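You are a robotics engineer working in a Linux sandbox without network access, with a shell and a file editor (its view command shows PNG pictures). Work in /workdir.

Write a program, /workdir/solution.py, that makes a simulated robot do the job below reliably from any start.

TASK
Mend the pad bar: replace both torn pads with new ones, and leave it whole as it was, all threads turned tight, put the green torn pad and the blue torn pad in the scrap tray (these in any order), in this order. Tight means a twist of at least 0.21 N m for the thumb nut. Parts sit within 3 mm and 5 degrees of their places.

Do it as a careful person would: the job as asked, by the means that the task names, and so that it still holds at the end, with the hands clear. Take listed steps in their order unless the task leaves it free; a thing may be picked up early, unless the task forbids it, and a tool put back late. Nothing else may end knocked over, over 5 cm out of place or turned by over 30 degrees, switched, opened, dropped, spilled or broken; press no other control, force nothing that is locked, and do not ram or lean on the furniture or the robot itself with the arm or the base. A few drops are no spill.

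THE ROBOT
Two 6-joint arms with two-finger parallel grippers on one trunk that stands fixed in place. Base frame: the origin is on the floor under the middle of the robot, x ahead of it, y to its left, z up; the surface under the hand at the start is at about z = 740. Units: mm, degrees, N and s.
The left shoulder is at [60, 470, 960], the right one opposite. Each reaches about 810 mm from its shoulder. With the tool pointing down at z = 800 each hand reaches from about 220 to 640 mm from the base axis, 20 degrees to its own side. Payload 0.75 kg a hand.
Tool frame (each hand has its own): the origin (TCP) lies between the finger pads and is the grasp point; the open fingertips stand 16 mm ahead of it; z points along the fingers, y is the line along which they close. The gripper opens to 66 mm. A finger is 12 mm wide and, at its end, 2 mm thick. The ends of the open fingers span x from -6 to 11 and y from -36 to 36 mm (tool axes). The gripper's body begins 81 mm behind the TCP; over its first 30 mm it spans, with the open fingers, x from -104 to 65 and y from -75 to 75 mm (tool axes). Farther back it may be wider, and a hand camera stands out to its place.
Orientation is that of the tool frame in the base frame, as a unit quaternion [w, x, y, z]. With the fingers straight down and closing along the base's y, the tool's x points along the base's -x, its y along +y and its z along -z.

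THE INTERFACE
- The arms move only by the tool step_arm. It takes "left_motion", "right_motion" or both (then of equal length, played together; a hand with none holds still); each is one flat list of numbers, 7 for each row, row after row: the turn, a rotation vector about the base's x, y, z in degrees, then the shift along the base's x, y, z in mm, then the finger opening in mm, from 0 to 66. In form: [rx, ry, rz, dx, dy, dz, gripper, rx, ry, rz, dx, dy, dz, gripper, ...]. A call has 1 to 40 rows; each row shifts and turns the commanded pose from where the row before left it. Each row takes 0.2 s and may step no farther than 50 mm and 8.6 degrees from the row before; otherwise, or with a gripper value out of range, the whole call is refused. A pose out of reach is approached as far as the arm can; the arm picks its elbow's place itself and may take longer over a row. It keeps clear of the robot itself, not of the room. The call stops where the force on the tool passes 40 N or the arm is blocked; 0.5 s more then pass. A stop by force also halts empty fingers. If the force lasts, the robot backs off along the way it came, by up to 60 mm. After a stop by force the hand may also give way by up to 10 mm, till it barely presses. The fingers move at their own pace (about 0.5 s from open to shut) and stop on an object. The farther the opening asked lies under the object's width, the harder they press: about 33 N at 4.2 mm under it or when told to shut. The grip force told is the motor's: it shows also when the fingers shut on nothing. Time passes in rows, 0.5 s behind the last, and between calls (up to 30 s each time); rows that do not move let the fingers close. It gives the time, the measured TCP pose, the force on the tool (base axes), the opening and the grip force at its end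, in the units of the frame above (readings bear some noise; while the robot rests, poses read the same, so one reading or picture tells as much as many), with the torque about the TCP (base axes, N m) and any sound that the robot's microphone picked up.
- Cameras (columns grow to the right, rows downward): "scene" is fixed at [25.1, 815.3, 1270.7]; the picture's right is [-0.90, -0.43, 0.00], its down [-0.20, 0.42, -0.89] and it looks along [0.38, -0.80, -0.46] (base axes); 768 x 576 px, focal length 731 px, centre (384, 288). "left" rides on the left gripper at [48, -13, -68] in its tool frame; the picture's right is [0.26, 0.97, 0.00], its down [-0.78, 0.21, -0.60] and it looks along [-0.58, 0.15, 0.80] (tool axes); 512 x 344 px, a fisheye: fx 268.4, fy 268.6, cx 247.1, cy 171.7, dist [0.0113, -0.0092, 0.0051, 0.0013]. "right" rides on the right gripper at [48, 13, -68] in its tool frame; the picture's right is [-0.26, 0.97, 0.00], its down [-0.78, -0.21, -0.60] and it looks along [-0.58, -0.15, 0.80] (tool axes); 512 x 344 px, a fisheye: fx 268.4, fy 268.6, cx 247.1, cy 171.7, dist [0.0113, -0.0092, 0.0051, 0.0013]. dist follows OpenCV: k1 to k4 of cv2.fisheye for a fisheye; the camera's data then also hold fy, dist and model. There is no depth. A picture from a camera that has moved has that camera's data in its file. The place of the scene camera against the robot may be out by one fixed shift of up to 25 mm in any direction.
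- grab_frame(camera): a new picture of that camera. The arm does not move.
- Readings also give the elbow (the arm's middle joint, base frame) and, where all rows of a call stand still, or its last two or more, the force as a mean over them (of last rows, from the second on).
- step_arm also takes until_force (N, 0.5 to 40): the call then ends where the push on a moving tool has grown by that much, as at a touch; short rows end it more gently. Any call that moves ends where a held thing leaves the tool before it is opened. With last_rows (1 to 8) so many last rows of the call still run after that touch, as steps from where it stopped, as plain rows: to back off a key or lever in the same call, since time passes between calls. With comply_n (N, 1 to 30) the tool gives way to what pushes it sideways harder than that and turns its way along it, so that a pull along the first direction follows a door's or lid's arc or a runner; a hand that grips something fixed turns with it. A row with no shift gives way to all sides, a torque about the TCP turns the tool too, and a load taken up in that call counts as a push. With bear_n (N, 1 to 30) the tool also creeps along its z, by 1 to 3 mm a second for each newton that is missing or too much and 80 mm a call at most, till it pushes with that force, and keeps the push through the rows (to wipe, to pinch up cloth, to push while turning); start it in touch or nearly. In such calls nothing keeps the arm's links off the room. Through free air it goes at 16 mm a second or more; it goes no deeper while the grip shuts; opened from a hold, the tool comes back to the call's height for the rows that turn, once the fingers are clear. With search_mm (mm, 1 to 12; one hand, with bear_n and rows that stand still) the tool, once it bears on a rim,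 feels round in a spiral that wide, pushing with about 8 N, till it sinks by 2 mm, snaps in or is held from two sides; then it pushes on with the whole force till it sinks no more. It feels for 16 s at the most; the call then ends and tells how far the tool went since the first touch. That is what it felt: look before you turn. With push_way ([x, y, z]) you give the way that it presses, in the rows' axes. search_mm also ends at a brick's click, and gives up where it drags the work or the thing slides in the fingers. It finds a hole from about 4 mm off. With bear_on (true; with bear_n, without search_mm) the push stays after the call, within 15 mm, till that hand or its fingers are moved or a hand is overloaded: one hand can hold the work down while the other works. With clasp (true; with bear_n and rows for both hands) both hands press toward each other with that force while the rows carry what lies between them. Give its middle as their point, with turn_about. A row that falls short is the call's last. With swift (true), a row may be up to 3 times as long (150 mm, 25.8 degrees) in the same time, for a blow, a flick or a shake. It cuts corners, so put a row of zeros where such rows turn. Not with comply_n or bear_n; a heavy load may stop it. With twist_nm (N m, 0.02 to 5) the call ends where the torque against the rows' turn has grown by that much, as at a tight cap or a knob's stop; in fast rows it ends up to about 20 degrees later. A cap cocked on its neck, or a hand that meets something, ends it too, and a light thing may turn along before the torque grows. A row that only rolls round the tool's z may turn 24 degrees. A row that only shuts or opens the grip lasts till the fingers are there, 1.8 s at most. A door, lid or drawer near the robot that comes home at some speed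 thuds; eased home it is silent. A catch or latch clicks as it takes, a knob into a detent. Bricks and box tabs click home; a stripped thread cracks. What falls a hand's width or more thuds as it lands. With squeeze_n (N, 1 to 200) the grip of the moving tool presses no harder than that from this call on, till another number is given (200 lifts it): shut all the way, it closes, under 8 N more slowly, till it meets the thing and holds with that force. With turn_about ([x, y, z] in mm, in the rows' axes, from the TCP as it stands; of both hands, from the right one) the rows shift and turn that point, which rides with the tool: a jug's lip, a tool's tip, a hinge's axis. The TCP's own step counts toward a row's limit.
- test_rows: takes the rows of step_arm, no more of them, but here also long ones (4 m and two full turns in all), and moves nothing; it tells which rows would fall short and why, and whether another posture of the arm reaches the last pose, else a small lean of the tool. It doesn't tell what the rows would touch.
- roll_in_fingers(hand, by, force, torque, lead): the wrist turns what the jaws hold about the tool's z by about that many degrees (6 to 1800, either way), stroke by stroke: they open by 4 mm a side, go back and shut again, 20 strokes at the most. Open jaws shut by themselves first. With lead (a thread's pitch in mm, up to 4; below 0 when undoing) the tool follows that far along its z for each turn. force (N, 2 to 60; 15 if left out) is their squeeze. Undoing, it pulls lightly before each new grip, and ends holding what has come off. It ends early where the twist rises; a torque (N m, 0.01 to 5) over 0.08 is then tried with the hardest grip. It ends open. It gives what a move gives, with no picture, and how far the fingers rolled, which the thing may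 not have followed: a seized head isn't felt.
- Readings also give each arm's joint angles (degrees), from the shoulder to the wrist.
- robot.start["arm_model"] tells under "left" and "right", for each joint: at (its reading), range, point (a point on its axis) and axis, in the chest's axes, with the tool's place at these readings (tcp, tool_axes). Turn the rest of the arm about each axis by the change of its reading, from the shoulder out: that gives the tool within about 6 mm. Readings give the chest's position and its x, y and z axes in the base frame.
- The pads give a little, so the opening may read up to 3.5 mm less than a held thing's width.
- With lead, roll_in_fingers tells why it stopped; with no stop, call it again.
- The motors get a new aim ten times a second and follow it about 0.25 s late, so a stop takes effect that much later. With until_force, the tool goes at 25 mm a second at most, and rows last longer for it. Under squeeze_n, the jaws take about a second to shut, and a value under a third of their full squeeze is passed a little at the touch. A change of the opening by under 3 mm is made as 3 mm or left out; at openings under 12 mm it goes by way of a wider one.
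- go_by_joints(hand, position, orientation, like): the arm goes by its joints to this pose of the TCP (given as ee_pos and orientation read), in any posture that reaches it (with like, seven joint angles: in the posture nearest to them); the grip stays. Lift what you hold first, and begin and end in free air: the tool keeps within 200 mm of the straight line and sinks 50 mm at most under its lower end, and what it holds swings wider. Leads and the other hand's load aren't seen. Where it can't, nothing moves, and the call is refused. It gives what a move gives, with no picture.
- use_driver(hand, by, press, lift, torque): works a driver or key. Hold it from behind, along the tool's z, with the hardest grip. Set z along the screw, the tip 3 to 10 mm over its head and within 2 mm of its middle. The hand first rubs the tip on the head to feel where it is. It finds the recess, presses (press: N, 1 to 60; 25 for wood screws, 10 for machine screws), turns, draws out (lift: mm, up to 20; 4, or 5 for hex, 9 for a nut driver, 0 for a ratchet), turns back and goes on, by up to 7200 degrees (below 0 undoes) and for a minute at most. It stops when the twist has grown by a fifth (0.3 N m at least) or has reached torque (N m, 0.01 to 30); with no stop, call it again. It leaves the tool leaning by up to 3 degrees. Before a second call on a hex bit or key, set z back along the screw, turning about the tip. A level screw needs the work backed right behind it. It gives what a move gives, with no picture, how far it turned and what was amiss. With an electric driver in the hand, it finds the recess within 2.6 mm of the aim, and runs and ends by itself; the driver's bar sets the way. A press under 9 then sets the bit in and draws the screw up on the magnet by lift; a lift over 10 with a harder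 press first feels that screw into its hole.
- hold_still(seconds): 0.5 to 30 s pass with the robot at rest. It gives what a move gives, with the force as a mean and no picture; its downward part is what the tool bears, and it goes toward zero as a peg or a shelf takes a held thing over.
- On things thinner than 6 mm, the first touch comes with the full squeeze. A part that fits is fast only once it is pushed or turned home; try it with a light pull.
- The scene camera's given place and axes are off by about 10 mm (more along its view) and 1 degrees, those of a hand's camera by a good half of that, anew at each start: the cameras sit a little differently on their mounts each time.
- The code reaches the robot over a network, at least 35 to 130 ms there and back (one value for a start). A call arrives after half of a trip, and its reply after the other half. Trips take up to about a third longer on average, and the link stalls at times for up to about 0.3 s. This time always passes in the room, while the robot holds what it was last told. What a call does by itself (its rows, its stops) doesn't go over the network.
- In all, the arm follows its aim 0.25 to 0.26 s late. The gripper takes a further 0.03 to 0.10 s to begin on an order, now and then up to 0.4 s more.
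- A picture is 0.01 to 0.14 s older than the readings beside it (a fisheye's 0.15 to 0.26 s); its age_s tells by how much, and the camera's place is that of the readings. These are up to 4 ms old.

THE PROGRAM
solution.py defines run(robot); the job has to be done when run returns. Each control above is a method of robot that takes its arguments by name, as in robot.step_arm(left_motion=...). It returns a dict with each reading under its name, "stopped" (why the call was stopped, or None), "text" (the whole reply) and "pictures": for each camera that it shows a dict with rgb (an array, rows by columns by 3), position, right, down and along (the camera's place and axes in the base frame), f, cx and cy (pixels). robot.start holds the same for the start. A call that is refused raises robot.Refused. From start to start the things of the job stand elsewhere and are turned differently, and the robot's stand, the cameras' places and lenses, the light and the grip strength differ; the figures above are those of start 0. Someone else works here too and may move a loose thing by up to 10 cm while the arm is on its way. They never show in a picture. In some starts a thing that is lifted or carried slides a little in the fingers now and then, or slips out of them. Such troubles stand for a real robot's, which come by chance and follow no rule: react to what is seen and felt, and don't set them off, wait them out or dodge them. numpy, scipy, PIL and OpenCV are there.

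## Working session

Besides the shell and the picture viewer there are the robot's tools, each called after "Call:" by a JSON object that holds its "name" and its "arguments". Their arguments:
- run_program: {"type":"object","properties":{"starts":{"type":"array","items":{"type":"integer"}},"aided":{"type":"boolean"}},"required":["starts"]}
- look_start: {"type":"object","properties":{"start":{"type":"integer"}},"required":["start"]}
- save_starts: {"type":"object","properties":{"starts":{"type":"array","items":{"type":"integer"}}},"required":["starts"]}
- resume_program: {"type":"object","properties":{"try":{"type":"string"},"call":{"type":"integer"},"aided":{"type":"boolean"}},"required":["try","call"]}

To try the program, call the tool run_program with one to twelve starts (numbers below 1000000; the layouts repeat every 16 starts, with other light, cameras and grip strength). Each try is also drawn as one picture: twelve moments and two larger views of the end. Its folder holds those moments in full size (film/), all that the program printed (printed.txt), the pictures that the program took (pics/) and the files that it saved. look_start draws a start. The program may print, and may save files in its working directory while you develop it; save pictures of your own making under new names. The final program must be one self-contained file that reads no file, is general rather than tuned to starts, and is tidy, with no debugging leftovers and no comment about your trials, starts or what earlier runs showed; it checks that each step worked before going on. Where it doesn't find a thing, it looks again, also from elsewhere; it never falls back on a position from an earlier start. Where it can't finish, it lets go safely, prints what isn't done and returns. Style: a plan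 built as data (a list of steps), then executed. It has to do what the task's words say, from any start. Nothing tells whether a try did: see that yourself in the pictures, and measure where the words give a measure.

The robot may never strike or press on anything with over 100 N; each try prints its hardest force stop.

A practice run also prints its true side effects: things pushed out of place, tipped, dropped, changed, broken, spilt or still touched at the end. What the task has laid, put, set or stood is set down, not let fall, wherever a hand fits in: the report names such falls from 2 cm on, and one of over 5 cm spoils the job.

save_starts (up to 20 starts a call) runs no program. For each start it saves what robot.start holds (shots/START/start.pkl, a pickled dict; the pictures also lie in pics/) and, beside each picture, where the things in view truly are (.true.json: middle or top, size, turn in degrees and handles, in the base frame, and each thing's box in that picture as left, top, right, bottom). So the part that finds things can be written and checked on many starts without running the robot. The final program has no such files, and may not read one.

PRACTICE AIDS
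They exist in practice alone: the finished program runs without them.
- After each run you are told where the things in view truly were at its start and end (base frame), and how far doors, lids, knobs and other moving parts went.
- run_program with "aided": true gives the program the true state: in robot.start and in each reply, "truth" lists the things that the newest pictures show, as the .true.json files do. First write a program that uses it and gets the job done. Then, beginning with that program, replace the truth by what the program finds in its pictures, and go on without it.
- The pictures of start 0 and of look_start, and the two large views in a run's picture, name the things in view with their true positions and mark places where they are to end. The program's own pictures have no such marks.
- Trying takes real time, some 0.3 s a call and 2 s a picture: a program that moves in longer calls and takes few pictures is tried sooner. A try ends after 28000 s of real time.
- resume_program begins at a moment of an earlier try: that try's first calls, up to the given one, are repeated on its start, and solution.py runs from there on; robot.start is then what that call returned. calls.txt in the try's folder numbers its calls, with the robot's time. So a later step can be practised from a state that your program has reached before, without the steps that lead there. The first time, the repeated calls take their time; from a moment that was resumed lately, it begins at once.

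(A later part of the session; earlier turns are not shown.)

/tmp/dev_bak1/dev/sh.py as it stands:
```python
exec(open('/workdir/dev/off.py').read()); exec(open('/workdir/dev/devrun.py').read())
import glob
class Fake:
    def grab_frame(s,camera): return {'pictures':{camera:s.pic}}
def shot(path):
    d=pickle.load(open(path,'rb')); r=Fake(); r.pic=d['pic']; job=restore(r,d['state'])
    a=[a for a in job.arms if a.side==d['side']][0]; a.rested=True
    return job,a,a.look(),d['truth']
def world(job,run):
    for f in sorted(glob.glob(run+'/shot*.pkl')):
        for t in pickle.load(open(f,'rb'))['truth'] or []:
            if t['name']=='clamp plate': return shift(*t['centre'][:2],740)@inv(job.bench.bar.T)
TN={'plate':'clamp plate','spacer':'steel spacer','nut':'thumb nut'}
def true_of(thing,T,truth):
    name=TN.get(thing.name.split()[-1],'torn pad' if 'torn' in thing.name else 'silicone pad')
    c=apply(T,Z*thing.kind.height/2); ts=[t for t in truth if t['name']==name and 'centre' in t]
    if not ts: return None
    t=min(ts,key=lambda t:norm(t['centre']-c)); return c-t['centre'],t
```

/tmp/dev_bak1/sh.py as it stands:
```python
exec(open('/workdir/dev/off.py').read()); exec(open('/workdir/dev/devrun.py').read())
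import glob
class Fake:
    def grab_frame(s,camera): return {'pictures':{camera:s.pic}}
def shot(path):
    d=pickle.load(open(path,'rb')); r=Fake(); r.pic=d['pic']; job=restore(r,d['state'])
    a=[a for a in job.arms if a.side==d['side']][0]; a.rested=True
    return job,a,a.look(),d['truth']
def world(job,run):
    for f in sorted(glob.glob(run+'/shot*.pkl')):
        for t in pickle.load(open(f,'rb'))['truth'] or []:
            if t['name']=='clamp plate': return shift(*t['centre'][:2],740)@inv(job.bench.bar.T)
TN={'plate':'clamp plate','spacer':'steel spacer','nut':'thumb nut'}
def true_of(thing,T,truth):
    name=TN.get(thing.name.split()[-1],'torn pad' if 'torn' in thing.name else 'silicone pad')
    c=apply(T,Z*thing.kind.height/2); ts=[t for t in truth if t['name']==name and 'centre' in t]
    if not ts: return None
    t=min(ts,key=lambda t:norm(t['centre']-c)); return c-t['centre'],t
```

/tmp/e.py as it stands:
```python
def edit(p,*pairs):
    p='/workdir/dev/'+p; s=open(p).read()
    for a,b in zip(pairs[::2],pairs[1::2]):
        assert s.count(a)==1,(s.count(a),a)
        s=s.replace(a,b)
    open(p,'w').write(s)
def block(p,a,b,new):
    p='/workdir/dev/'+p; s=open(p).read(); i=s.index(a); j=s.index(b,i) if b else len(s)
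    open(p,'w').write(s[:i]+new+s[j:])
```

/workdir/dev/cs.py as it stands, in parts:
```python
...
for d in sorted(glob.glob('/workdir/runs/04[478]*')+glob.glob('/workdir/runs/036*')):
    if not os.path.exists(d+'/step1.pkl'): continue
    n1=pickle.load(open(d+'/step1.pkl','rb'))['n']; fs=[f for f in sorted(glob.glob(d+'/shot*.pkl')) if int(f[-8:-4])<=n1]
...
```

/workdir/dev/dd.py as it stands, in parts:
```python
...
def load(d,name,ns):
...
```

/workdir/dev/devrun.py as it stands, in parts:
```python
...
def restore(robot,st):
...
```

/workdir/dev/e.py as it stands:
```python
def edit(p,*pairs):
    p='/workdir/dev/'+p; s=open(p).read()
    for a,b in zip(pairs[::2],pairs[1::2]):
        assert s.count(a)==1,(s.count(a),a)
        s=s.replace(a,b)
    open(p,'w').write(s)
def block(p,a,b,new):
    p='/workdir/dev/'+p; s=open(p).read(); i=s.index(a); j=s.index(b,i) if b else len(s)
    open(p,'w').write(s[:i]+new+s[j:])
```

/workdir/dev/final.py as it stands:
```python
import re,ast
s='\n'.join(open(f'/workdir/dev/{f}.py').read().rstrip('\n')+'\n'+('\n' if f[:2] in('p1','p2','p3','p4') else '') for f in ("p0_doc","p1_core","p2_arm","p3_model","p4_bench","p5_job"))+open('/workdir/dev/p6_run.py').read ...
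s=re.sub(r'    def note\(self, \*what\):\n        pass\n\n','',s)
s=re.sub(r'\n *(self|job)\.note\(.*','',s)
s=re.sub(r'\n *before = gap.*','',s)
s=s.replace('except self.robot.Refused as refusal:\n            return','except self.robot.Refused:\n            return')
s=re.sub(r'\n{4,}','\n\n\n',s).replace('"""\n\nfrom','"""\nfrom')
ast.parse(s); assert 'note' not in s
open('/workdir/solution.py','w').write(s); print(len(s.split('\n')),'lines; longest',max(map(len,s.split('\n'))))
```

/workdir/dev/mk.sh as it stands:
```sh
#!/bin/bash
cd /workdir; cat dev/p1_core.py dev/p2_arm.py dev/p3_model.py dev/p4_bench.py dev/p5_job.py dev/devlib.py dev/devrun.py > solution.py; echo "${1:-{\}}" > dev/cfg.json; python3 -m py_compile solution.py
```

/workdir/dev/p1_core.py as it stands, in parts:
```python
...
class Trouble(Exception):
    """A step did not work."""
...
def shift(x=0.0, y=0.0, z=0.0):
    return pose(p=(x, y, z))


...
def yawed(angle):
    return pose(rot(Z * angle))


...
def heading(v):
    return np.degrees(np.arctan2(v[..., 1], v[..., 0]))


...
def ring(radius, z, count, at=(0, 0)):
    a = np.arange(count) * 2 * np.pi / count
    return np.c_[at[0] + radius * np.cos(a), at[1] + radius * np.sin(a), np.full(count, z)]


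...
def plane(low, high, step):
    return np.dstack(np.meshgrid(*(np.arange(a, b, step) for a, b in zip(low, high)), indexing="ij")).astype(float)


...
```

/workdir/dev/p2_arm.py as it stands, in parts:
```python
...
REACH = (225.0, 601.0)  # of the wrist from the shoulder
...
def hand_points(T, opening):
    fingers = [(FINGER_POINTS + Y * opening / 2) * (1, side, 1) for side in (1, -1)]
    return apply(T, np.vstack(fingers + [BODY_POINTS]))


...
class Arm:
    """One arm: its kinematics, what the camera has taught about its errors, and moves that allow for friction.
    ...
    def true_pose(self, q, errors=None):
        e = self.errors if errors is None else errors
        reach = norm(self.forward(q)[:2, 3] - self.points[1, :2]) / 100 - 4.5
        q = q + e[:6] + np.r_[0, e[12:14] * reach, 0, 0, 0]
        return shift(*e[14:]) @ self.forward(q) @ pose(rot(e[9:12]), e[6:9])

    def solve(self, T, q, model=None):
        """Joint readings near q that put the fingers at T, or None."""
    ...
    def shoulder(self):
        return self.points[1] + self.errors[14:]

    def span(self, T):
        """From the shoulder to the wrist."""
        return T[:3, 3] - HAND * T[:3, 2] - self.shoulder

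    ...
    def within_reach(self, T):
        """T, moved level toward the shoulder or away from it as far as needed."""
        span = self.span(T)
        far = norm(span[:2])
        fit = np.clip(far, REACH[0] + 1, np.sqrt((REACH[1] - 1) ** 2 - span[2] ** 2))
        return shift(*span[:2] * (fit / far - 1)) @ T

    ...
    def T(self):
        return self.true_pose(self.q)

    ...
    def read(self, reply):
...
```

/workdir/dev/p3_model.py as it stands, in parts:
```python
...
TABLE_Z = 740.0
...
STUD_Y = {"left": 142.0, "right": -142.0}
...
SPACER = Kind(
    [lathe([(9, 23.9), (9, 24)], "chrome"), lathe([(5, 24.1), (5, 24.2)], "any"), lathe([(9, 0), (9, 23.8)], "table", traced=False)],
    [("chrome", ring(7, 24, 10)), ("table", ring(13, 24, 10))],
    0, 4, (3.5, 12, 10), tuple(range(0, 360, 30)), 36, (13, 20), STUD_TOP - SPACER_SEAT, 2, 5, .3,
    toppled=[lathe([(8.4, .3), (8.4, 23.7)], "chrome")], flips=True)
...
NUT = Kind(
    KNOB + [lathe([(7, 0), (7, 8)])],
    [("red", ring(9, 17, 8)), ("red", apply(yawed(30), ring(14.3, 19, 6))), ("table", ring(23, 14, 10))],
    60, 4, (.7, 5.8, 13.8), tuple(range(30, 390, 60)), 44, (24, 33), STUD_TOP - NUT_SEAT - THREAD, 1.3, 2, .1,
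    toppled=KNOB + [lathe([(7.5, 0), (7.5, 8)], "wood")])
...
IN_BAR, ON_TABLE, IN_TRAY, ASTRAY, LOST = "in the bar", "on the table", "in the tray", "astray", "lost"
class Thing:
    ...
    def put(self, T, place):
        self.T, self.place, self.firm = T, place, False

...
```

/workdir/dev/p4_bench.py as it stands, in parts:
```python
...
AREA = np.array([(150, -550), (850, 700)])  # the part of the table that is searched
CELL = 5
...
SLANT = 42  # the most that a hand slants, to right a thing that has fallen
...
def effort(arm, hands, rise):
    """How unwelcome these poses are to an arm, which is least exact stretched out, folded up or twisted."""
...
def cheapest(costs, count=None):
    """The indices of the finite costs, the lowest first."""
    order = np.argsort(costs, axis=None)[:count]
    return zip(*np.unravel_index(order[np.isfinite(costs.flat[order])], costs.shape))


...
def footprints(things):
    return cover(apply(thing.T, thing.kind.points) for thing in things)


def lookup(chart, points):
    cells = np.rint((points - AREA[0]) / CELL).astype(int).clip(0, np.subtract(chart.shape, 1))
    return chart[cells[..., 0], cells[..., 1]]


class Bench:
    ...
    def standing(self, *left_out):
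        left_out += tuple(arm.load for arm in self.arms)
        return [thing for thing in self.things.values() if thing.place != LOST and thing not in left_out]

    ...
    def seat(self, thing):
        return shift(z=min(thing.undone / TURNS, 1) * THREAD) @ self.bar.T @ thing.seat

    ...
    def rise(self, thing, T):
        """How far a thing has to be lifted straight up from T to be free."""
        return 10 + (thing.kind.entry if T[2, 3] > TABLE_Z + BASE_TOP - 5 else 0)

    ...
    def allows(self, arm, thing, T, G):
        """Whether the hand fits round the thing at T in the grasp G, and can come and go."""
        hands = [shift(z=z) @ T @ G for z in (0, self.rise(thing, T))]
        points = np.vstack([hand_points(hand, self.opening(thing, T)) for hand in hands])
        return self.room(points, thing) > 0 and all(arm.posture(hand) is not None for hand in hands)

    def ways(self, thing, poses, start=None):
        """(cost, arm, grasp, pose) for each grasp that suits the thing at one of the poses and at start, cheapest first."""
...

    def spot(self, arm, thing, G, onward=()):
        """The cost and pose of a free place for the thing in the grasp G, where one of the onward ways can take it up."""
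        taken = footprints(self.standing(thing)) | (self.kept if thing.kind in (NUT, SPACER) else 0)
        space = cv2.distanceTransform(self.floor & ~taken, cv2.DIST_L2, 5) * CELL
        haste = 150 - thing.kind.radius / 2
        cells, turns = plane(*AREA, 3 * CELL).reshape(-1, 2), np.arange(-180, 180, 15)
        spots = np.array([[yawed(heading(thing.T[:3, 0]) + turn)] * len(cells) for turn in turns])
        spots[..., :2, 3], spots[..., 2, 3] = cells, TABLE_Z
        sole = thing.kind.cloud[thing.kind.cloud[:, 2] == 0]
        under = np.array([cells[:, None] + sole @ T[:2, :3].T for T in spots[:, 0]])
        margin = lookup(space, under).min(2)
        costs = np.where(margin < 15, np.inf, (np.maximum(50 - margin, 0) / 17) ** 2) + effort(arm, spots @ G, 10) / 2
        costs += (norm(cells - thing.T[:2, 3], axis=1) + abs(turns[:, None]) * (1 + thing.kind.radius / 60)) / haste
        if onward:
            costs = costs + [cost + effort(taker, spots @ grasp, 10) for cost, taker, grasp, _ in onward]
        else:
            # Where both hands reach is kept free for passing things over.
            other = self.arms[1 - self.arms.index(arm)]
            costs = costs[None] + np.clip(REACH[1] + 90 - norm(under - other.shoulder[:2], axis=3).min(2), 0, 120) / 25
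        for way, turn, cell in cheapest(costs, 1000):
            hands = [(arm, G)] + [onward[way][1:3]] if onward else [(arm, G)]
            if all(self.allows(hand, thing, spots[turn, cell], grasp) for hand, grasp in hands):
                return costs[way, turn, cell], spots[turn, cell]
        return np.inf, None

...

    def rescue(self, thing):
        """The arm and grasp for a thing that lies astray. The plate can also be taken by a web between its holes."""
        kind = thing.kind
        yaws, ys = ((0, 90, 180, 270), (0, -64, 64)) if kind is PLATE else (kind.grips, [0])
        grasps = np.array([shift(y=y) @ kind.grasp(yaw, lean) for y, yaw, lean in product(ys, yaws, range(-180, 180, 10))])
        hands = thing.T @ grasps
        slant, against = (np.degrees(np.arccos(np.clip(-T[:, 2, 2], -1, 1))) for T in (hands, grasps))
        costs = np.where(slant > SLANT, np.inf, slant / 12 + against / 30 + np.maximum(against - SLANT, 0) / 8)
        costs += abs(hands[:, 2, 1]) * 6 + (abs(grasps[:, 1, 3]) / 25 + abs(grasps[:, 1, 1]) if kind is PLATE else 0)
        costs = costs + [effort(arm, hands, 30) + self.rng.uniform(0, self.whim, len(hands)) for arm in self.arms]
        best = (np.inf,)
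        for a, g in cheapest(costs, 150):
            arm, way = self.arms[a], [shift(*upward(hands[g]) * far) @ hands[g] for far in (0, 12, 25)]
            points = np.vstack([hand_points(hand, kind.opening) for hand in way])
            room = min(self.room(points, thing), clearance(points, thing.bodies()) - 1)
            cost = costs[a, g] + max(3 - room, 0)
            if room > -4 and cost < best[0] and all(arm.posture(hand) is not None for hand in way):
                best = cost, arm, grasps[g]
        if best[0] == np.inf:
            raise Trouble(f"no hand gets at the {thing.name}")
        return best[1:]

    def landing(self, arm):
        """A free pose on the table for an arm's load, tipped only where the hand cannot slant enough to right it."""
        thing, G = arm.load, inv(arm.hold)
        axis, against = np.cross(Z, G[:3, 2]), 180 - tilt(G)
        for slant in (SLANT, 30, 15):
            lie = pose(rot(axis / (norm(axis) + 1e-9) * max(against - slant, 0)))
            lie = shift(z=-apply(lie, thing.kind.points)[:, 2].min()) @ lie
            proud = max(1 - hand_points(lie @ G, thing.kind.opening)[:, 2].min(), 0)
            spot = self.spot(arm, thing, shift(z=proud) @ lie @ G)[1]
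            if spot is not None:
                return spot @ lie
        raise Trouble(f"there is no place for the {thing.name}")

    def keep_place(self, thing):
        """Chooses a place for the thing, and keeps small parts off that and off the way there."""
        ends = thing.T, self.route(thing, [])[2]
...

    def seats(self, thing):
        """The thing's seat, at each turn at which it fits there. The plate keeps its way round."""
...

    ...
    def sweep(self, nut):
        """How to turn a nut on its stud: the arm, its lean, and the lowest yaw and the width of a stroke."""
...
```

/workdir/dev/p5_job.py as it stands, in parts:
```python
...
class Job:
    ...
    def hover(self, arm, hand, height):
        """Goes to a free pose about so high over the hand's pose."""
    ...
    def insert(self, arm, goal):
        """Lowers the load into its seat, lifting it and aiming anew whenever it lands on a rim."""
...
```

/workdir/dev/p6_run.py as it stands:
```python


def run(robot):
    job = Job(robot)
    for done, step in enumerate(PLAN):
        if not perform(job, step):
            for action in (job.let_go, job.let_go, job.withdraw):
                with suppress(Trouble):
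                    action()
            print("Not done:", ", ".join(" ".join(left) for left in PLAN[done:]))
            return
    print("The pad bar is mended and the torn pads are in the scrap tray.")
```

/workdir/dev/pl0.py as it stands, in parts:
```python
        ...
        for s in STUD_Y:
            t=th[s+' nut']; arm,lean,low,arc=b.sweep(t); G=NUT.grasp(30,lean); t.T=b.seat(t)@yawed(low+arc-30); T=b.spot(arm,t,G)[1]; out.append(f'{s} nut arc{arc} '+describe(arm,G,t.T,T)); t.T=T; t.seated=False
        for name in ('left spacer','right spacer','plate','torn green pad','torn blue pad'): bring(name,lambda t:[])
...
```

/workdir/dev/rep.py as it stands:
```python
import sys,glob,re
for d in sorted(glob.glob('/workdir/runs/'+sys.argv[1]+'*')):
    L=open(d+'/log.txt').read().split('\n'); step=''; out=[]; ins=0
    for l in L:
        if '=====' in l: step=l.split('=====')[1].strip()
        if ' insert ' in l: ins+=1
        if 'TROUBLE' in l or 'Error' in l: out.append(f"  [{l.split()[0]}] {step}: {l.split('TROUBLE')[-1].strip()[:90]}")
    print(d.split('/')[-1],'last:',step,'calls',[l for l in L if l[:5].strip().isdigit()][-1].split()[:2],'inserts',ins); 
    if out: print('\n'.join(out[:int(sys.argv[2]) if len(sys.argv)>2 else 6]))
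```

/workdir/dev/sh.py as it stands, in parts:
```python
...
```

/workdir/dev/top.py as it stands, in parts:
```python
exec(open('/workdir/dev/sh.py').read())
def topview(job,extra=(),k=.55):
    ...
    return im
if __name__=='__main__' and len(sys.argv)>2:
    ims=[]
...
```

```bash
cd /workdir; python3 dev/rep.py 048 9; grep -n "down\|FOUND\|TROUBLE" runs/048_start106/log.txt | head -40
```

```text
048_start101 last: 15 fit left nut calls ['727', '1164'] inserts 11
  [262] 5 remove plate: injected slip
  [301] 5 remove plate: something stands where the plate was to go
  [402] 8 fit new blue pad: the new blue pad does not sit right
  [681] 15 fit left nut: the left nut is not where it was
  [703] 15 fit left nut: no hand gets at the left nut
  [707] 15 fit left nut: no hand gets at the left nut
  [711] 15 fit left nut: no hand gets at the left nut
  [715] 15 fit left nut: no hand gets at the left nut
  [719] 15 fit left nut: no hand gets at the left nut
048_start102 last: 21 withdraw calls ['1012', '1504'] inserts 13
  [421] 10 fit plate: injected slip
048_start104 last: 0 survey calls ['380', '458'] inserts 0
  [44] 0 survey: the left camera does not find the bar
  [92] 0 survey: the leaflet is nowhere to be seen
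  [140] 0 survey: the left camera does not find the bar
  [188] 0 survey: the left camera does not find the bar
  [236] 0 survey: the leaflet is nowhere to be seen
  [284] 0 survey: the leaflet is nowhere to be seen
  [332] 0 survey: the left camera does not find the bar
  [380] 0 survey: the leaflet is nowhere to be seen
048_start106 last: 13 fit right nut calls ['773', '1287'] inserts 11
  [565] 10 fit plate: injected slip
  [612] 10 fit plate: the plate is not where it was
  [745] 13 fit right nut: no hand can move the right nut
  [749] 13 fit right nut: no hand gets at the right nut
  [753] 13 fit right nut: no hand gets at the right nut
  [757] 13 fit right nut: no hand gets at the right nut
  [761] 13 fit right nut: no hand gets at the right nut
  [765] 13 fit right nut: no hand gets at the right nut
  [769] 13 fit right nut: no hand gets at the right nut
048_start107 last: 21 withdraw calls ['956', '1379'] inserts 9
  [385] 10 fit plate: injected slip
  [473] 13 fit right nut: the right nut is not where it was
048_start108 last: 10 fit plate calls ['635', '1047'] inserts 8
  [264] 5 remove plate: injected slip
  [443] 10 fit plate: no hand can move the plate
  [470] 10 fit plate: no hand can move the plate
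  [498] 10 fit plate: no hand can move the plate
  [526] 10 fit plate: no hand can move the plate
  [553] 10 fit plate: no hand can move the plate
  [580] 10 fit plate: no hand can move the plate
  [608] 10 fit plate: no hand can move the plate
  [635] 10 fit plate: no hand can move the plate
048_start109 last: 21 withdraw calls ['1204', '1836'] inserts 12
  [537] 10 fit plate: injected slip
048_start111 last: 21 withdraw calls ['985', '1453'] inserts 11
  [411] 10 fit plate: injected slip
048_start96 last: 21 withdraw calls ['1062', '1577'] inserts 13
  [261] 5 remove plate: the left arm stopped: the held thing left the tool
  [302] 5 remove plate: injected slip
  [476] 10 fit plate: no hand can move the plate
048_start97 last: 21 withdraw calls ['949', '1347'] inserts 8
  [378] 10 fit plate: injected slip
048_start98 last: 0 survey calls ['82', '116'] inserts 0
048_start99 last: 21 withdraw calls ['1252', '1885'] inserts 13
  [520] 10 fit plate: injected slip
50: 132   234 down left nut [ 1.55 -1.04  0.58 -0.16 -0.22 -0.13] [-12.2   0.9   4.5]
64: 154   269 down left spacer [ 1.84 -0.24  0.26  0.07 -0.34 -0.2 ] [-10.2   0.3   5.4]
119: 334   592 down right nut [-0.53 -1.38 -0.59 -0.26 -0.17 -0.31] [-11.8   7.1   3.6]
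133: 357   627 down right spacer [ 0.76 -1.37 -0.14 -0.42 -0.21 -0.03] [-12.9   3.5   3.8]
156: 383   666 down plate [ 0.85 -0.69  0.23 -0.09 -0.05  0.12] [-6.6  3.   5.6]
171: 405   700 down torn green pad [ 0.36 -0.21  1.22  0.03 -0.19 -0.06] [-10.3  -2.6   5.7]
186: 429   742 down torn blue pad [ 0.76 -0.52 -0.4  -0.21 -0.16  0.04] [-5.2  0.9  4.6]
200: 453   785 down new blue pad [ 0.24 -1.14  0.47  0.    0.12 -0.17] [-3.4 -6.   5.8]
237: 513   879 down new green pad [ 0.61  1.08  0.57  0.21 -0.22 -0.  ] [ -8.6 -12.9   3. ]
267: 565   956 TROUBLE injected slip
296: 587   999 FOUND plate astray [574.28 150.31 759.03] 48.57
310: 607  1041 down plate [ 1.32 -0.83 -1.17 -0.13 -0.29  0.12] [-4.3  1.8  4.7]
314: 612  1046 TROUBLE the plate is not where it was
343: 634  1094 FOUND plate on the table [411.88 289.78 740.89] 0.61
428: 745  1246 TROUBLE no hand can move the right nut
429: 749  1253 TROUBLE no hand gets at the right nut
430: 753  1258 TROUBLE no hand gets at the right nut
431: 757  1264 TROUBLE no hand gets at the right nut
432: 761  1270 TROUBLE no hand gets at the right nut
433: 765  1276 TROUBLE no hand gets at the right nut
434: 769  1281 TROUBLE no hand gets at the right nut
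435: 773  1287 TROUBLE no hand gets at the right nut
```

```bash
cd /workdir; python3 dev/top.py /tmp/g.png 048_start106:380 048_start106:750 048_start108:445 048_start108:630 048_start101:670 048_start101:705 048_start96:478 048_start96:520; sed -n 418,430p runs/048_start106/log.txt; grep -n -B3 -A3 "FOUND\|find left nut" runs/048_start101/log.txt | tail -50
```

```text
/workdir/runs/048_start106/shot0378.pkl [ 35.48  55.37  39.42  -4.31  86.45 -54.8 ] [539.71 144.18 857.4 ] 0.1880219608977427
/workdir/runs/048_start106/shot0745.pkl [ 42.77  57.21  39.42   6.09  59.32 -22.3 ] [539.8    4.05 861.65] 27.36782545404921
/workdir/runs/048_start108/shot0443.pkl [40.72 21.8  99.01  5.31 61.   -1.  ] [371.66 178.67 862.87] 0.2978389522093039
/workdir/runs/048_start108/shot0628.pkl [  30.72   44.43   71.42    0.01   61.61 -131.4 ] [519.25 185.43 802.34] 6.702154832270082
/workdir/runs/048_start101/shot0569.pkl [  48.25   50.44   45.33    0.82   84.17 -120.7 ] [436.98 -46.23 875.2 ] 0.2484664970626227
/workdir/runs/048_start101/shot0703.pkl [ 0.16 59.64 27.33  0.09 94.61 93.4 ] [646.07 463.28 877.42] 0.3095026798054903
/workdir/runs/048_start96/shot0476.pkl [41.64 28.09 88.7  -6.79 62.91  0.1 ] [418.26 178.41 865.63] 0.2840491128266365
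/workdir/runs/048_start96/shot0518.pkl [ 41.38  32.96  83.41 -13.81  68.22 -47.9 ] [436.92 194.73 852.79] 8.29685210417756
 737  1237 hold right spacer [-0.82  0.1  -1.6   0.14  0.67 -0.04]
 737  1237     flex bar 0.00 122 0.97 [-0.29  0.41  1.2  -0.42  0.66 -0.44]
 737  1237 insert right spacer [-0.63  0.81 40.13] [ 0.8  -1.89 33.58] [ 0.64 -1.03 32.46 -0.4  -1.09  0.48]
 740  1241     refit right spacer 0.00 21 0.62 [ 0.13 -0.12  1.78  0.37  0.31 -0.04]
 740  1241 hold right spacer [-0.88  0.03 -1.55  0.1   0.47 -0.  ]
 740  1241     flex bar 0.00 144 0.80 [-0.96  0.68  1.55 -0.66 -0.48  0.07]
 740  1241 insert right spacer [-0.63  0.81 40.13] [-0.29 -1.28  2.44] [-0.43 -0.56  0.87  0.13  0.39 -0.39]
 745  1246     localise left 50 1.00 [-0.06  0.28  1.4   0.03  0.3  -0.27]
 745  1246 seat right spacer [0. 0. 0.] 0.00
 745  1246 ===== 13 fit right nut
 745  1246 TROUBLE no hand can move the right nut
 749  1253 TROUBLE no hand gets at the right nut
 753  1258 TROUBLE no hand gets at the right nut
49- 129   228     vacant left nut 0.00
50- 132   234 down left nut [ 1.09  1.54  0.02  0.24 -0.41 -0.01] [-0.3  2.   8.2]
51- 137   239     localise left 0 0.00 [0. 0. 0. 0. 0. 0.]
52: 137   239     find left nut 0.74 51 0.76 [-1.13  1.25 -1.28  0.    0.02  8.94]
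53- 137   239 ===== 2 remove left spacer
54- 140   248     localise left 221 0.84 [ 0.74  0.12 -0.06 -0.11  0.09 -0.1 ]
55- 140   248 seat left spacer [0. 0. 0.] 0.00
--
150- 284   506       guess plate 25.08 742 0.86 [-1.05  1.66  2.8  -0.28 -2.91 -0.13]
151- 284   506       guess plate 25.08 742 0.86 [-1.05  1.66  2.8  -0.28 -2.91 -0.13]
152- 284   506       guess plate 25.08 742 0.86 [-1.05  1.66  2.8  -0.28 -2.91 -0.13]
153: 284   506 FOUND plate astray [481.29 330.72 754.17] 22.20
154- 288   521     localise left 48 1.00 [0.42 1.19 0.81 0.17 0.38 0.31]
155- 288   521     refit plate 0.00 462 0.89 [ 0.2  -0.93 -0.57 -0.11 -0.15 -0.1 ]
156- 291   528 right plate left [-7.39  0.   15.08] [-31.26   0.   177.27] 2.40 [-1.04  0.72 -1.02  0.03  0.19 -0.12]
--
359- 676  1063 seat right nut [-0.19 -0.11 -0.02] 0.49
360- 676  1063 ===== 15 fit left nut
361- 681  1074     localise left 0 0.00 [0. 0. 0. 0. 0. 0.]
362: 681  1074     find left nut 0.20 0 0.00 [0. 0. 0. 0. 0. 0.]
363: 681  1074     find left nut 0.28 0 0.00 [0. 0. 0. 0. 0. 0.]
364- 681  1074 TROUBLE the left nut is not where it was
365- 688  1087     localise left 129 0.78 [-0.17 -0.16 -0.07 -0.    0.3  -0.03]
366- 691  1092     localise left 50 0.98 [ 0.09  0.14  0.05  0.04 -0.1  -0.01]
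--
390- 703  1127       guess left nut 132.76 90 0.59 [  3.37   1.37  -4.42 -18.8  -20.23 -14.12]
391- 703  1127       guess left nut 105.71 43 0.31 [-1.93 -0.87  1.41 -5.23 12.49 -5.87]
392- 703  1127       guess left nut 158.41 99 0.66 [  4.4   -1.3   -4.26  -2.07 -16.76 -17.51]
393: 703  1127 FOUND left nut astray [682.68 512.79 759.39] 179.77
394- 703  1127 TROUBLE no hand gets at the left nut
395- 707  1135 TROUBLE no hand gets at the left nut
396- 711  1141 TROUBLE no hand gets at the left nut
```

View /tmp/g.png

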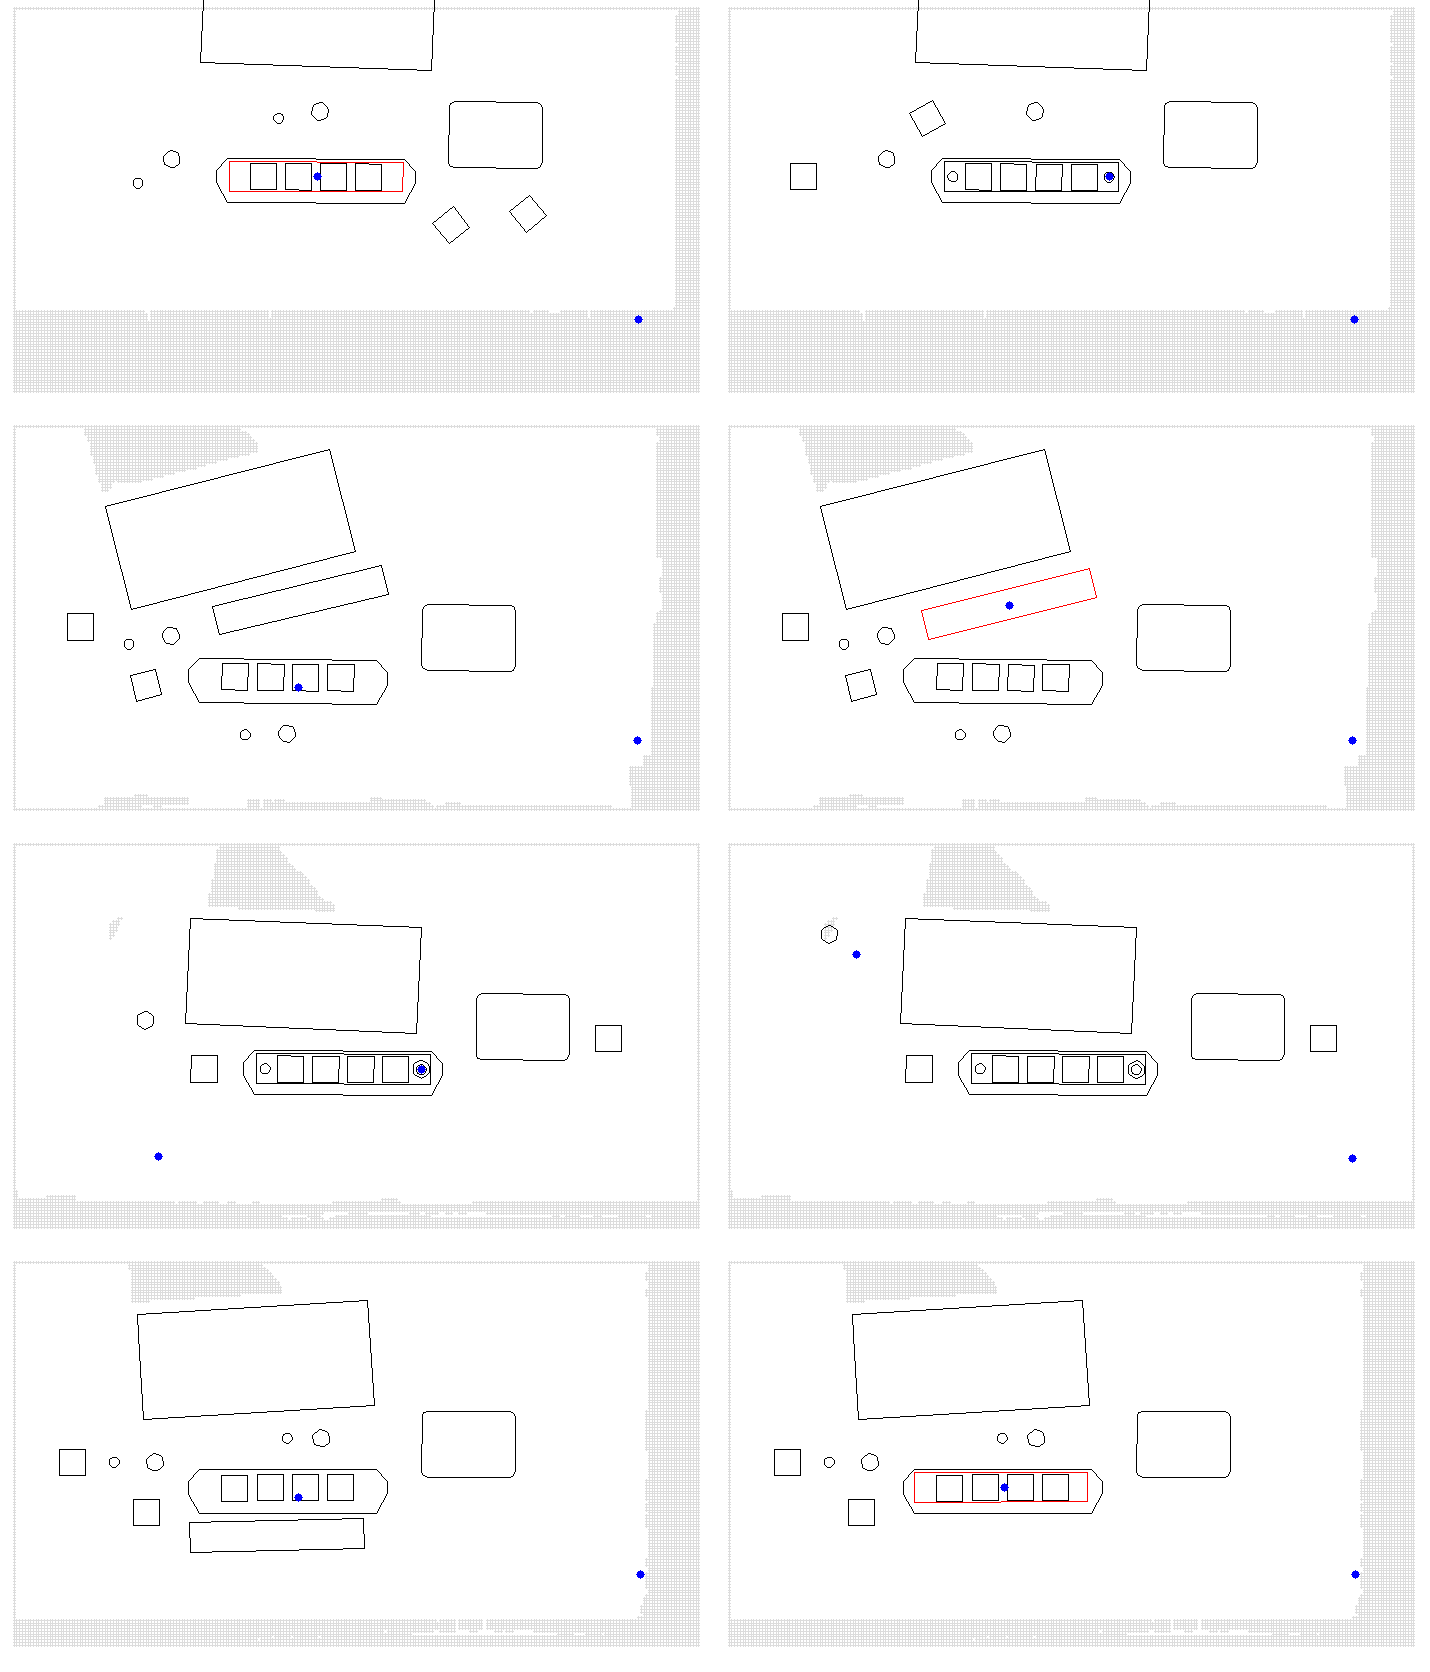

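```bash
cd /workdir; cat > /tmp/ed.py <<'EOF'
import sys; sys.path.insert(0,'/workdir/dev')
from e import *
block('p4_bench.py','    def spot(self','    def rescue(self','''    def onward(self, thing, goals):
        """The best ways to take a thing to one of the goals, wherever it may come from."""
        return [way[:3] for way in islice(self.ways(thing, goals), 12)]

    def spot(self, arm, thing, G, onward):
        """The cost and pose of a free place for the thing in the grasp G, where one of the onward ways can take it up."""
        kind = thing.kind
        taken = footprints(self.standing(thing)) | (self.kept if kind in (NUT, SPACER) else 0)
        space = cv2.distanceTransform(self.floor & ~taken, cv2.DIST_L2, 5) * CELL
        cells, turns = plane(*AREA, 3 * CELL).reshape(-1, 2), np.arange(-180, 180, 15)
        spots = np.repeat([[yawed(heading(thing.T[:3, 0]) + turn)] for turn in turns], len(cells), 1)
        spots[..., :2, 3], spots[..., 2, 3] = cells, TABLE_Z
        sole = kind.cloud[kind.cloud[:, 2] == 0]
        margin = np.array([lookup(space, cells[:, None] + sole @ T[:2, :3].T).min(1) for T in spots[:, 0]])
        costs = np.where(margin < 15, np.inf, (np.maximum(50 - margin, 0) / 17) ** 2) + effort(arm, spots @ G, 10) / 2
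        costs += (norm(cells - thing.T[:2, 3], axis=1) + abs(turns[:, None]) * (1 + kind.radius / 60)) / (150 - kind.radius / 2)
        costs += self.rng.uniform(0, self.whim, len(cells))
        far = {hand: norm(cells - hand.shoulder[:2], axis=1) for hand in self.arms}
        # Where both hands reach is kept free for passing things over.
        shared = np.clip(REACH[1] + 90 + kind.radius / 2 - far[self.arms[1 - self.arms.index(arm)]], 0, 120) / 25
        costs = costs + [cost + effort(taker, spots @ grasp, 10) / 2 + (np.maximum(far[taker] - 520, 0) / 35) ** 2
                         + shared * (taker is arm) for cost, taker, grasp in onward]
        for leeway, fine in ((12, 0), (3, 4)):
            for way, turn, cell in cheapest(costs, 600):
                if all(self.allows(hand, thing, shift(*off) @ spots[turn, cell], grasp)
                       for off, (hand, grasp) in product(ring(leeway, 0, 4), [(arm, G), onward[way][1:]])):
                    return costs[way, turn, cell] + fine, spots[turn, cell]
        return np.inf, None

    def route(self, thing, goals):
        """The arm, grasp and end of the thing's next move toward one of the goals; with none, to any free place."""
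        for _, *way in self.ways(thing, goals, thing.T) if goals else ():
            return way
        onward, best = self.onward(thing, goals) if goals else [], (np.inf,)
        for count, (cost, arm, G, _) in enumerate(self.ways(thing, [thing.T]) if onward or not goals else ()):
            if cost + 1 + count > best[0]:
                break
            more, spot = self.spot(arm, thing, G, onward or [(0, arm, G)])
            if cost + more < best[0]:
                best = cost + more, arm, G, spot
        if best[0] == np.inf:
            thing.place = ASTRAY if thing.place == ON_TABLE else thing.place
            raise Trouble(f"no hand can move the {thing.name}")
        return best[1:]

''')
edit('p4_bench.py',
'''        hands = thing.T @ grasps
''','''        hands = thing.T @ grasps
        hands[:, 2, 3] += [np.clip(TABLE_Z - hand_points(hand, kind.opening)[:, 2].min(), 0, 6) for hand in hands]
''',
'''                best = cost, arm, grasps[g]
        if best[0] == np.inf:
''','''                best = cost, arm, inv(thing.T) @ hands[g]
        if best[0] == np.inf:
            thing.place = LOST
''',
'''        for slant in (SLANT, 30, 15):
''','''        for slant, onward in product((SLANT, 30, 15), (self.onward(thing, self.seats(thing)), [])):
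''',
'''            proud = max(1 - hand_points(lie @ G, thing.kind.opening)[:, 2].min(), 0)
            spot = self.spot(arm, thing, shift(z=proud) @ lie @ G)[1]
''','''            grasp = shift(z=max(1 - hand_points(lie @ G, thing.kind.opening)[:, 2].min(), 0)) @ lie @ G
            spot = self.spot(arm, thing, grasp, onward or [(0, arm, grasp)])[1]
''')
EOF
python3 /tmp/ed.py; cat > dev/pl1.py <<'EOF'
exec(open('/workdir/dev/top.py').read().split("if __name__")[0])
import resource
info=[]
def follow(a,path,**k):
    a.q=path[-1]; zs=[a.true_pose(q)[2,3] for q in path]
    if a.load: info.append((len(path),max(zs)-740))
Arm.follow=follow; Arm.settle=lambda a:None
def describe(arm,G,T0,T1):
    h=T0@G; return '%s%+d s%d>%d'%(arm.side[0],np.degrees(np.arctan2(-G[2,0],-G[2,2])),norm(arm.span(h)),norm(arm.span(T1@G)))
ims=[]; seen=set()
for d in sorted(sum((glob.glob('/workdir/runs/'+r) for r in sys.argv[1].split()),[]))[::-1]:
    lay=int(d.split('start')[1])%16
    if not os.path.exists(d+'/step1.pkl') or lay in seen: continue
    seen.add(lay)
    job=restore(None,pickle.load(open(d+'/step1.pkl','rb'))); b=job.bench; th=b.things; t0=time.time(); out=[]; b.keep_place(th['plate'])
    def carry(t,arm,G,T):
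        arm.width=66; job.hover(arm,t.T@G,50); arm.q=arm.solve(arm.within_reach(shift(z=b.rise(t,t.T)+15)@t.T@G),arm.q); arm.load=t; arm.hold=inv(G); arm.width=t.kind.width[1]-3
        if T is None: T=b.landing(arm)
        job.hover(arm,T@G,max(t.kind.entry+15,40) if T[2,3]>750 else 45); arm.load=None; s=describe(arm,G,t.T,T)+' %d/%d'%info[-1]; t.put(T,ON_TABLE if T[2,3]<741 else IN_BAR if T[2,3]>755 and 'torn' not in t.name else IN_TRAY); return s
    def bring(name,goals):
        t=th[name]; o=[]
        for k in range(4):
            g=goals(t); arm,G,T=b.route(t,g); o.append(carry(t,arm,G,T))
            if not g or any(T is x for x in g): break
        out.append(name+': '+' + '.join(o))
    try:
        for s in STUD_Y:
            t=th[s+' nut']; arm,lean,low,arc=b.sweep(t); G=NUT.grasp(30,lean); t.T=b.seat(t)@yawed(low+arc-30); out.append(f'{s} nut arc{arc} '+carry(t,arm,G,None)); bring(s+' spacer',lambda t:[])
        for name in ('plate','torn green pad','torn blue pad'): bring(name,lambda t:[])
        im=topview(job,k=.36); cv2.putText(im,str(lay),(5,30),0,.8,(0,0,255),2); ims.append((lay,im))
        for name in ('new blue pad','new green pad','plate','left spacer','right spacer','right nut','left nut'): bring(name,b.seats)
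        for name in ('torn green pad','torn blue pad'): bring(name,b.tray_places)
    except Trouble as e: out.append('FAIL '+str(e))
    print(lay,'%.0fs'%(time.time()-t0),'maxz',int(max(z for n,z in info)),'moves',len(info),' | '.join(o for o in out if len(sys.argv)>2 or 'FAIL' in o or 'plate' in o),flush=True); info.clear()
ims=[im for _,im in sorted(ims,key=lambda x:x[0])]
while len(ims)%4: ims.append(ims[0]*0)
cv2.imwrite('/tmp/g.png',np.vstack([np.hstack(ims[i:i+4]) for i in range(0,len(ims),4)])); print('MB',resource.getrusage(0).ru_maxrss//1000)
EOF
python3 dev/pl1.py '04[2348]*'
```

```text
3 24s maxz 127 moves 19 plate: l+0 s511>398 12/120 | plate: l+0 s398>511 11/109
1 21s maxz 127 moves 18 plate: l+0 s507>530 14/118 | plate: l+0 s530>507 13/108
0 35s maxz 127 moves 19 plate: l-8 s486>342 13/121 | plate: l-8 s342>486 12/110
15 38s maxz 232 moves 18 plate: l+0 s491>374 20/121 | plate: l+0 s374>491 19/110
13 25s maxz 126 moves 18 plate: l+0 s579>380 18/126 | plate: l+0 s380>579 17/115
12 36s maxz 200 moves 18 plate: l+0 s429>521 12/119 | plate: l+0 s521>429 11/109
11 56s maxz 236 moves 17 plate: l-8 s515>309 15/125 | plate: l-14 s325>532 15/113
10 32s maxz 128 moves 20 plate: l+0 s582>444 16/122 | plate: l+0 s444>582 14/112
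6 49s maxz 221 moves 18 plate: l+0 s424>382 15/118 | plate: l+0 s382>424 14/108
5 25s maxz 214 moves 17 plate: l+0 s533>390 19/121 | plate: l+0 s390>533 18/111
9 22s maxz 126 moves 18 plate: l+0 s539>483 14/118 | plate: l+0 s483>539 13/108
8 42s maxz 141 moves 19 plate: l+0 s543>358 15/124 | plate: l+0 s357>540 14/113
7 72s maxz 172 moves 19 plate: l-14 s496>302 15/124 | plate: l-14 s302>496 14/113
4 23s maxz 128 moves 17 plate: l+0 s564>348 17/127 | plate: l+0 s348>564 16/116
2 32s maxz 143 moves 17 plate: l+8 s579>423 21/124 | plate: l+8 s423>579 19/113
MB 226
```

View /tmp/g.png

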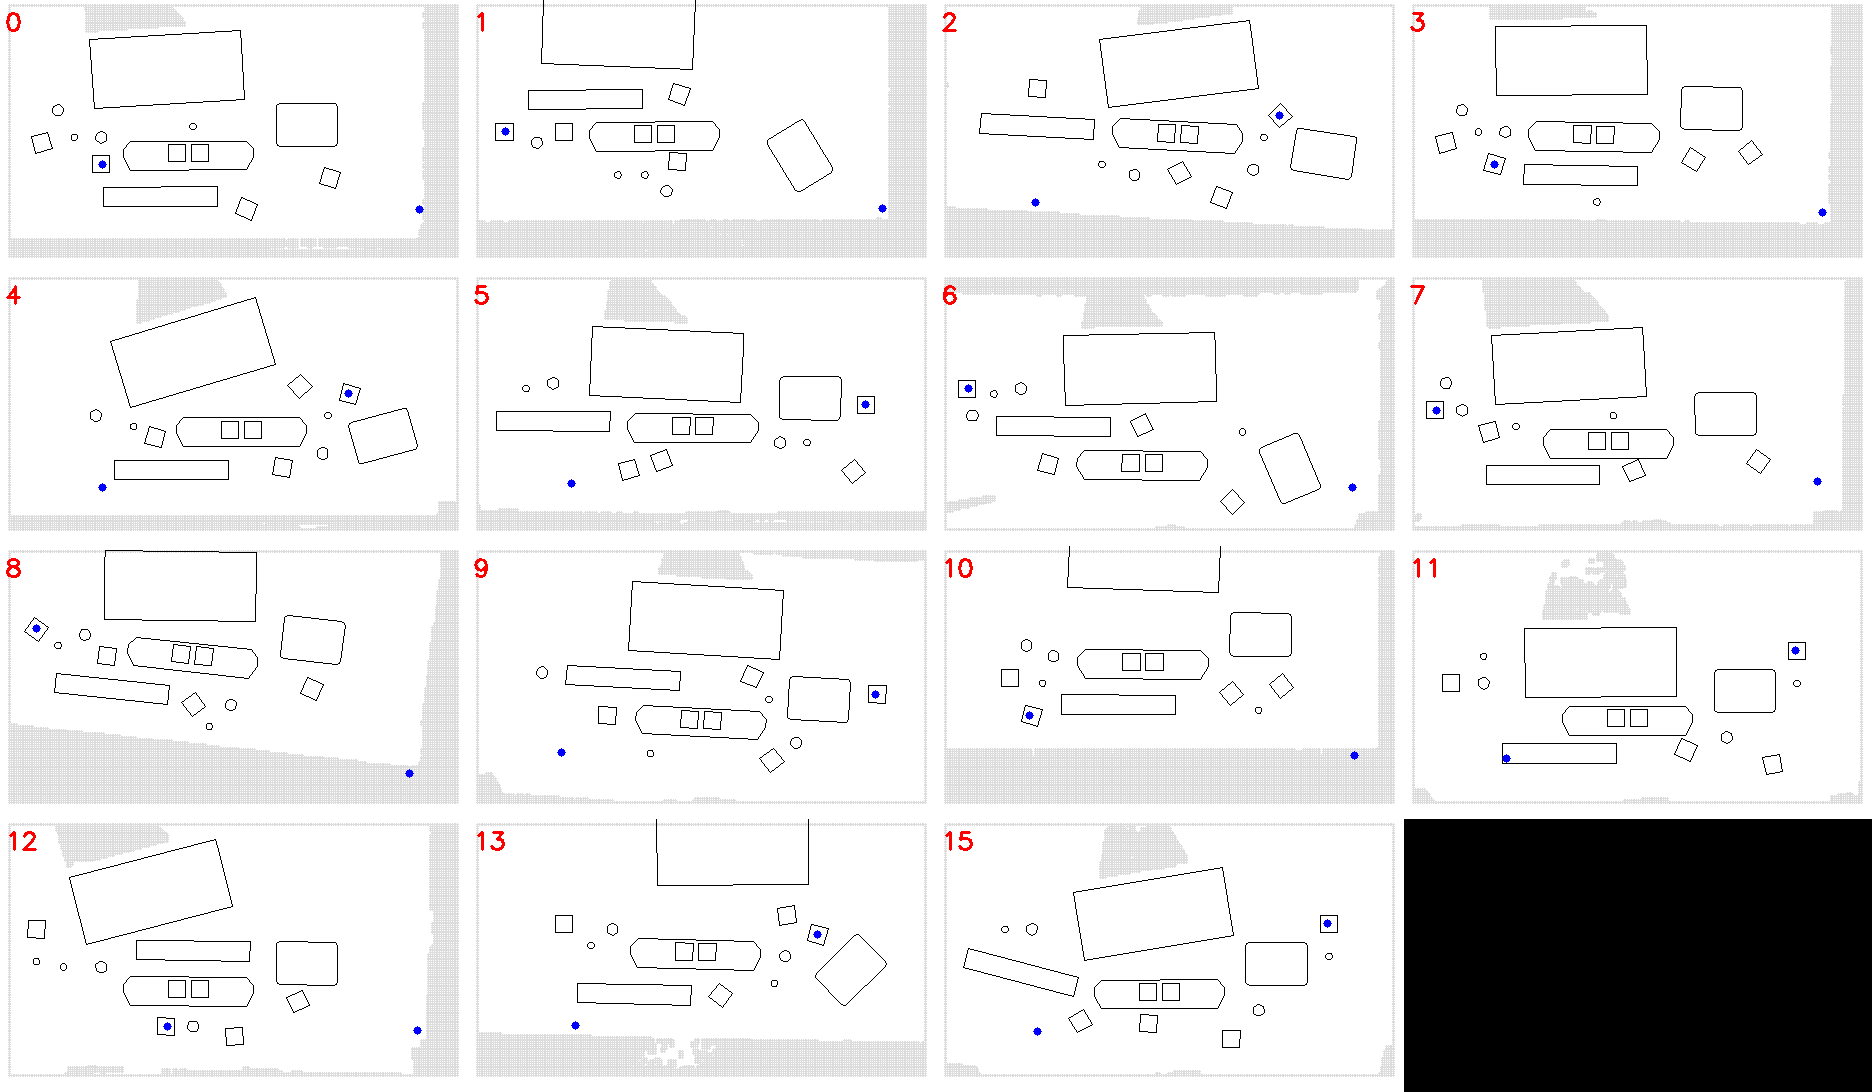

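```bash
cd /workdir; python3 dev/final.py; python3 -m pyflakes solution.py 2>/dev/null | head
```

```text
1857 lines; longest 133
```

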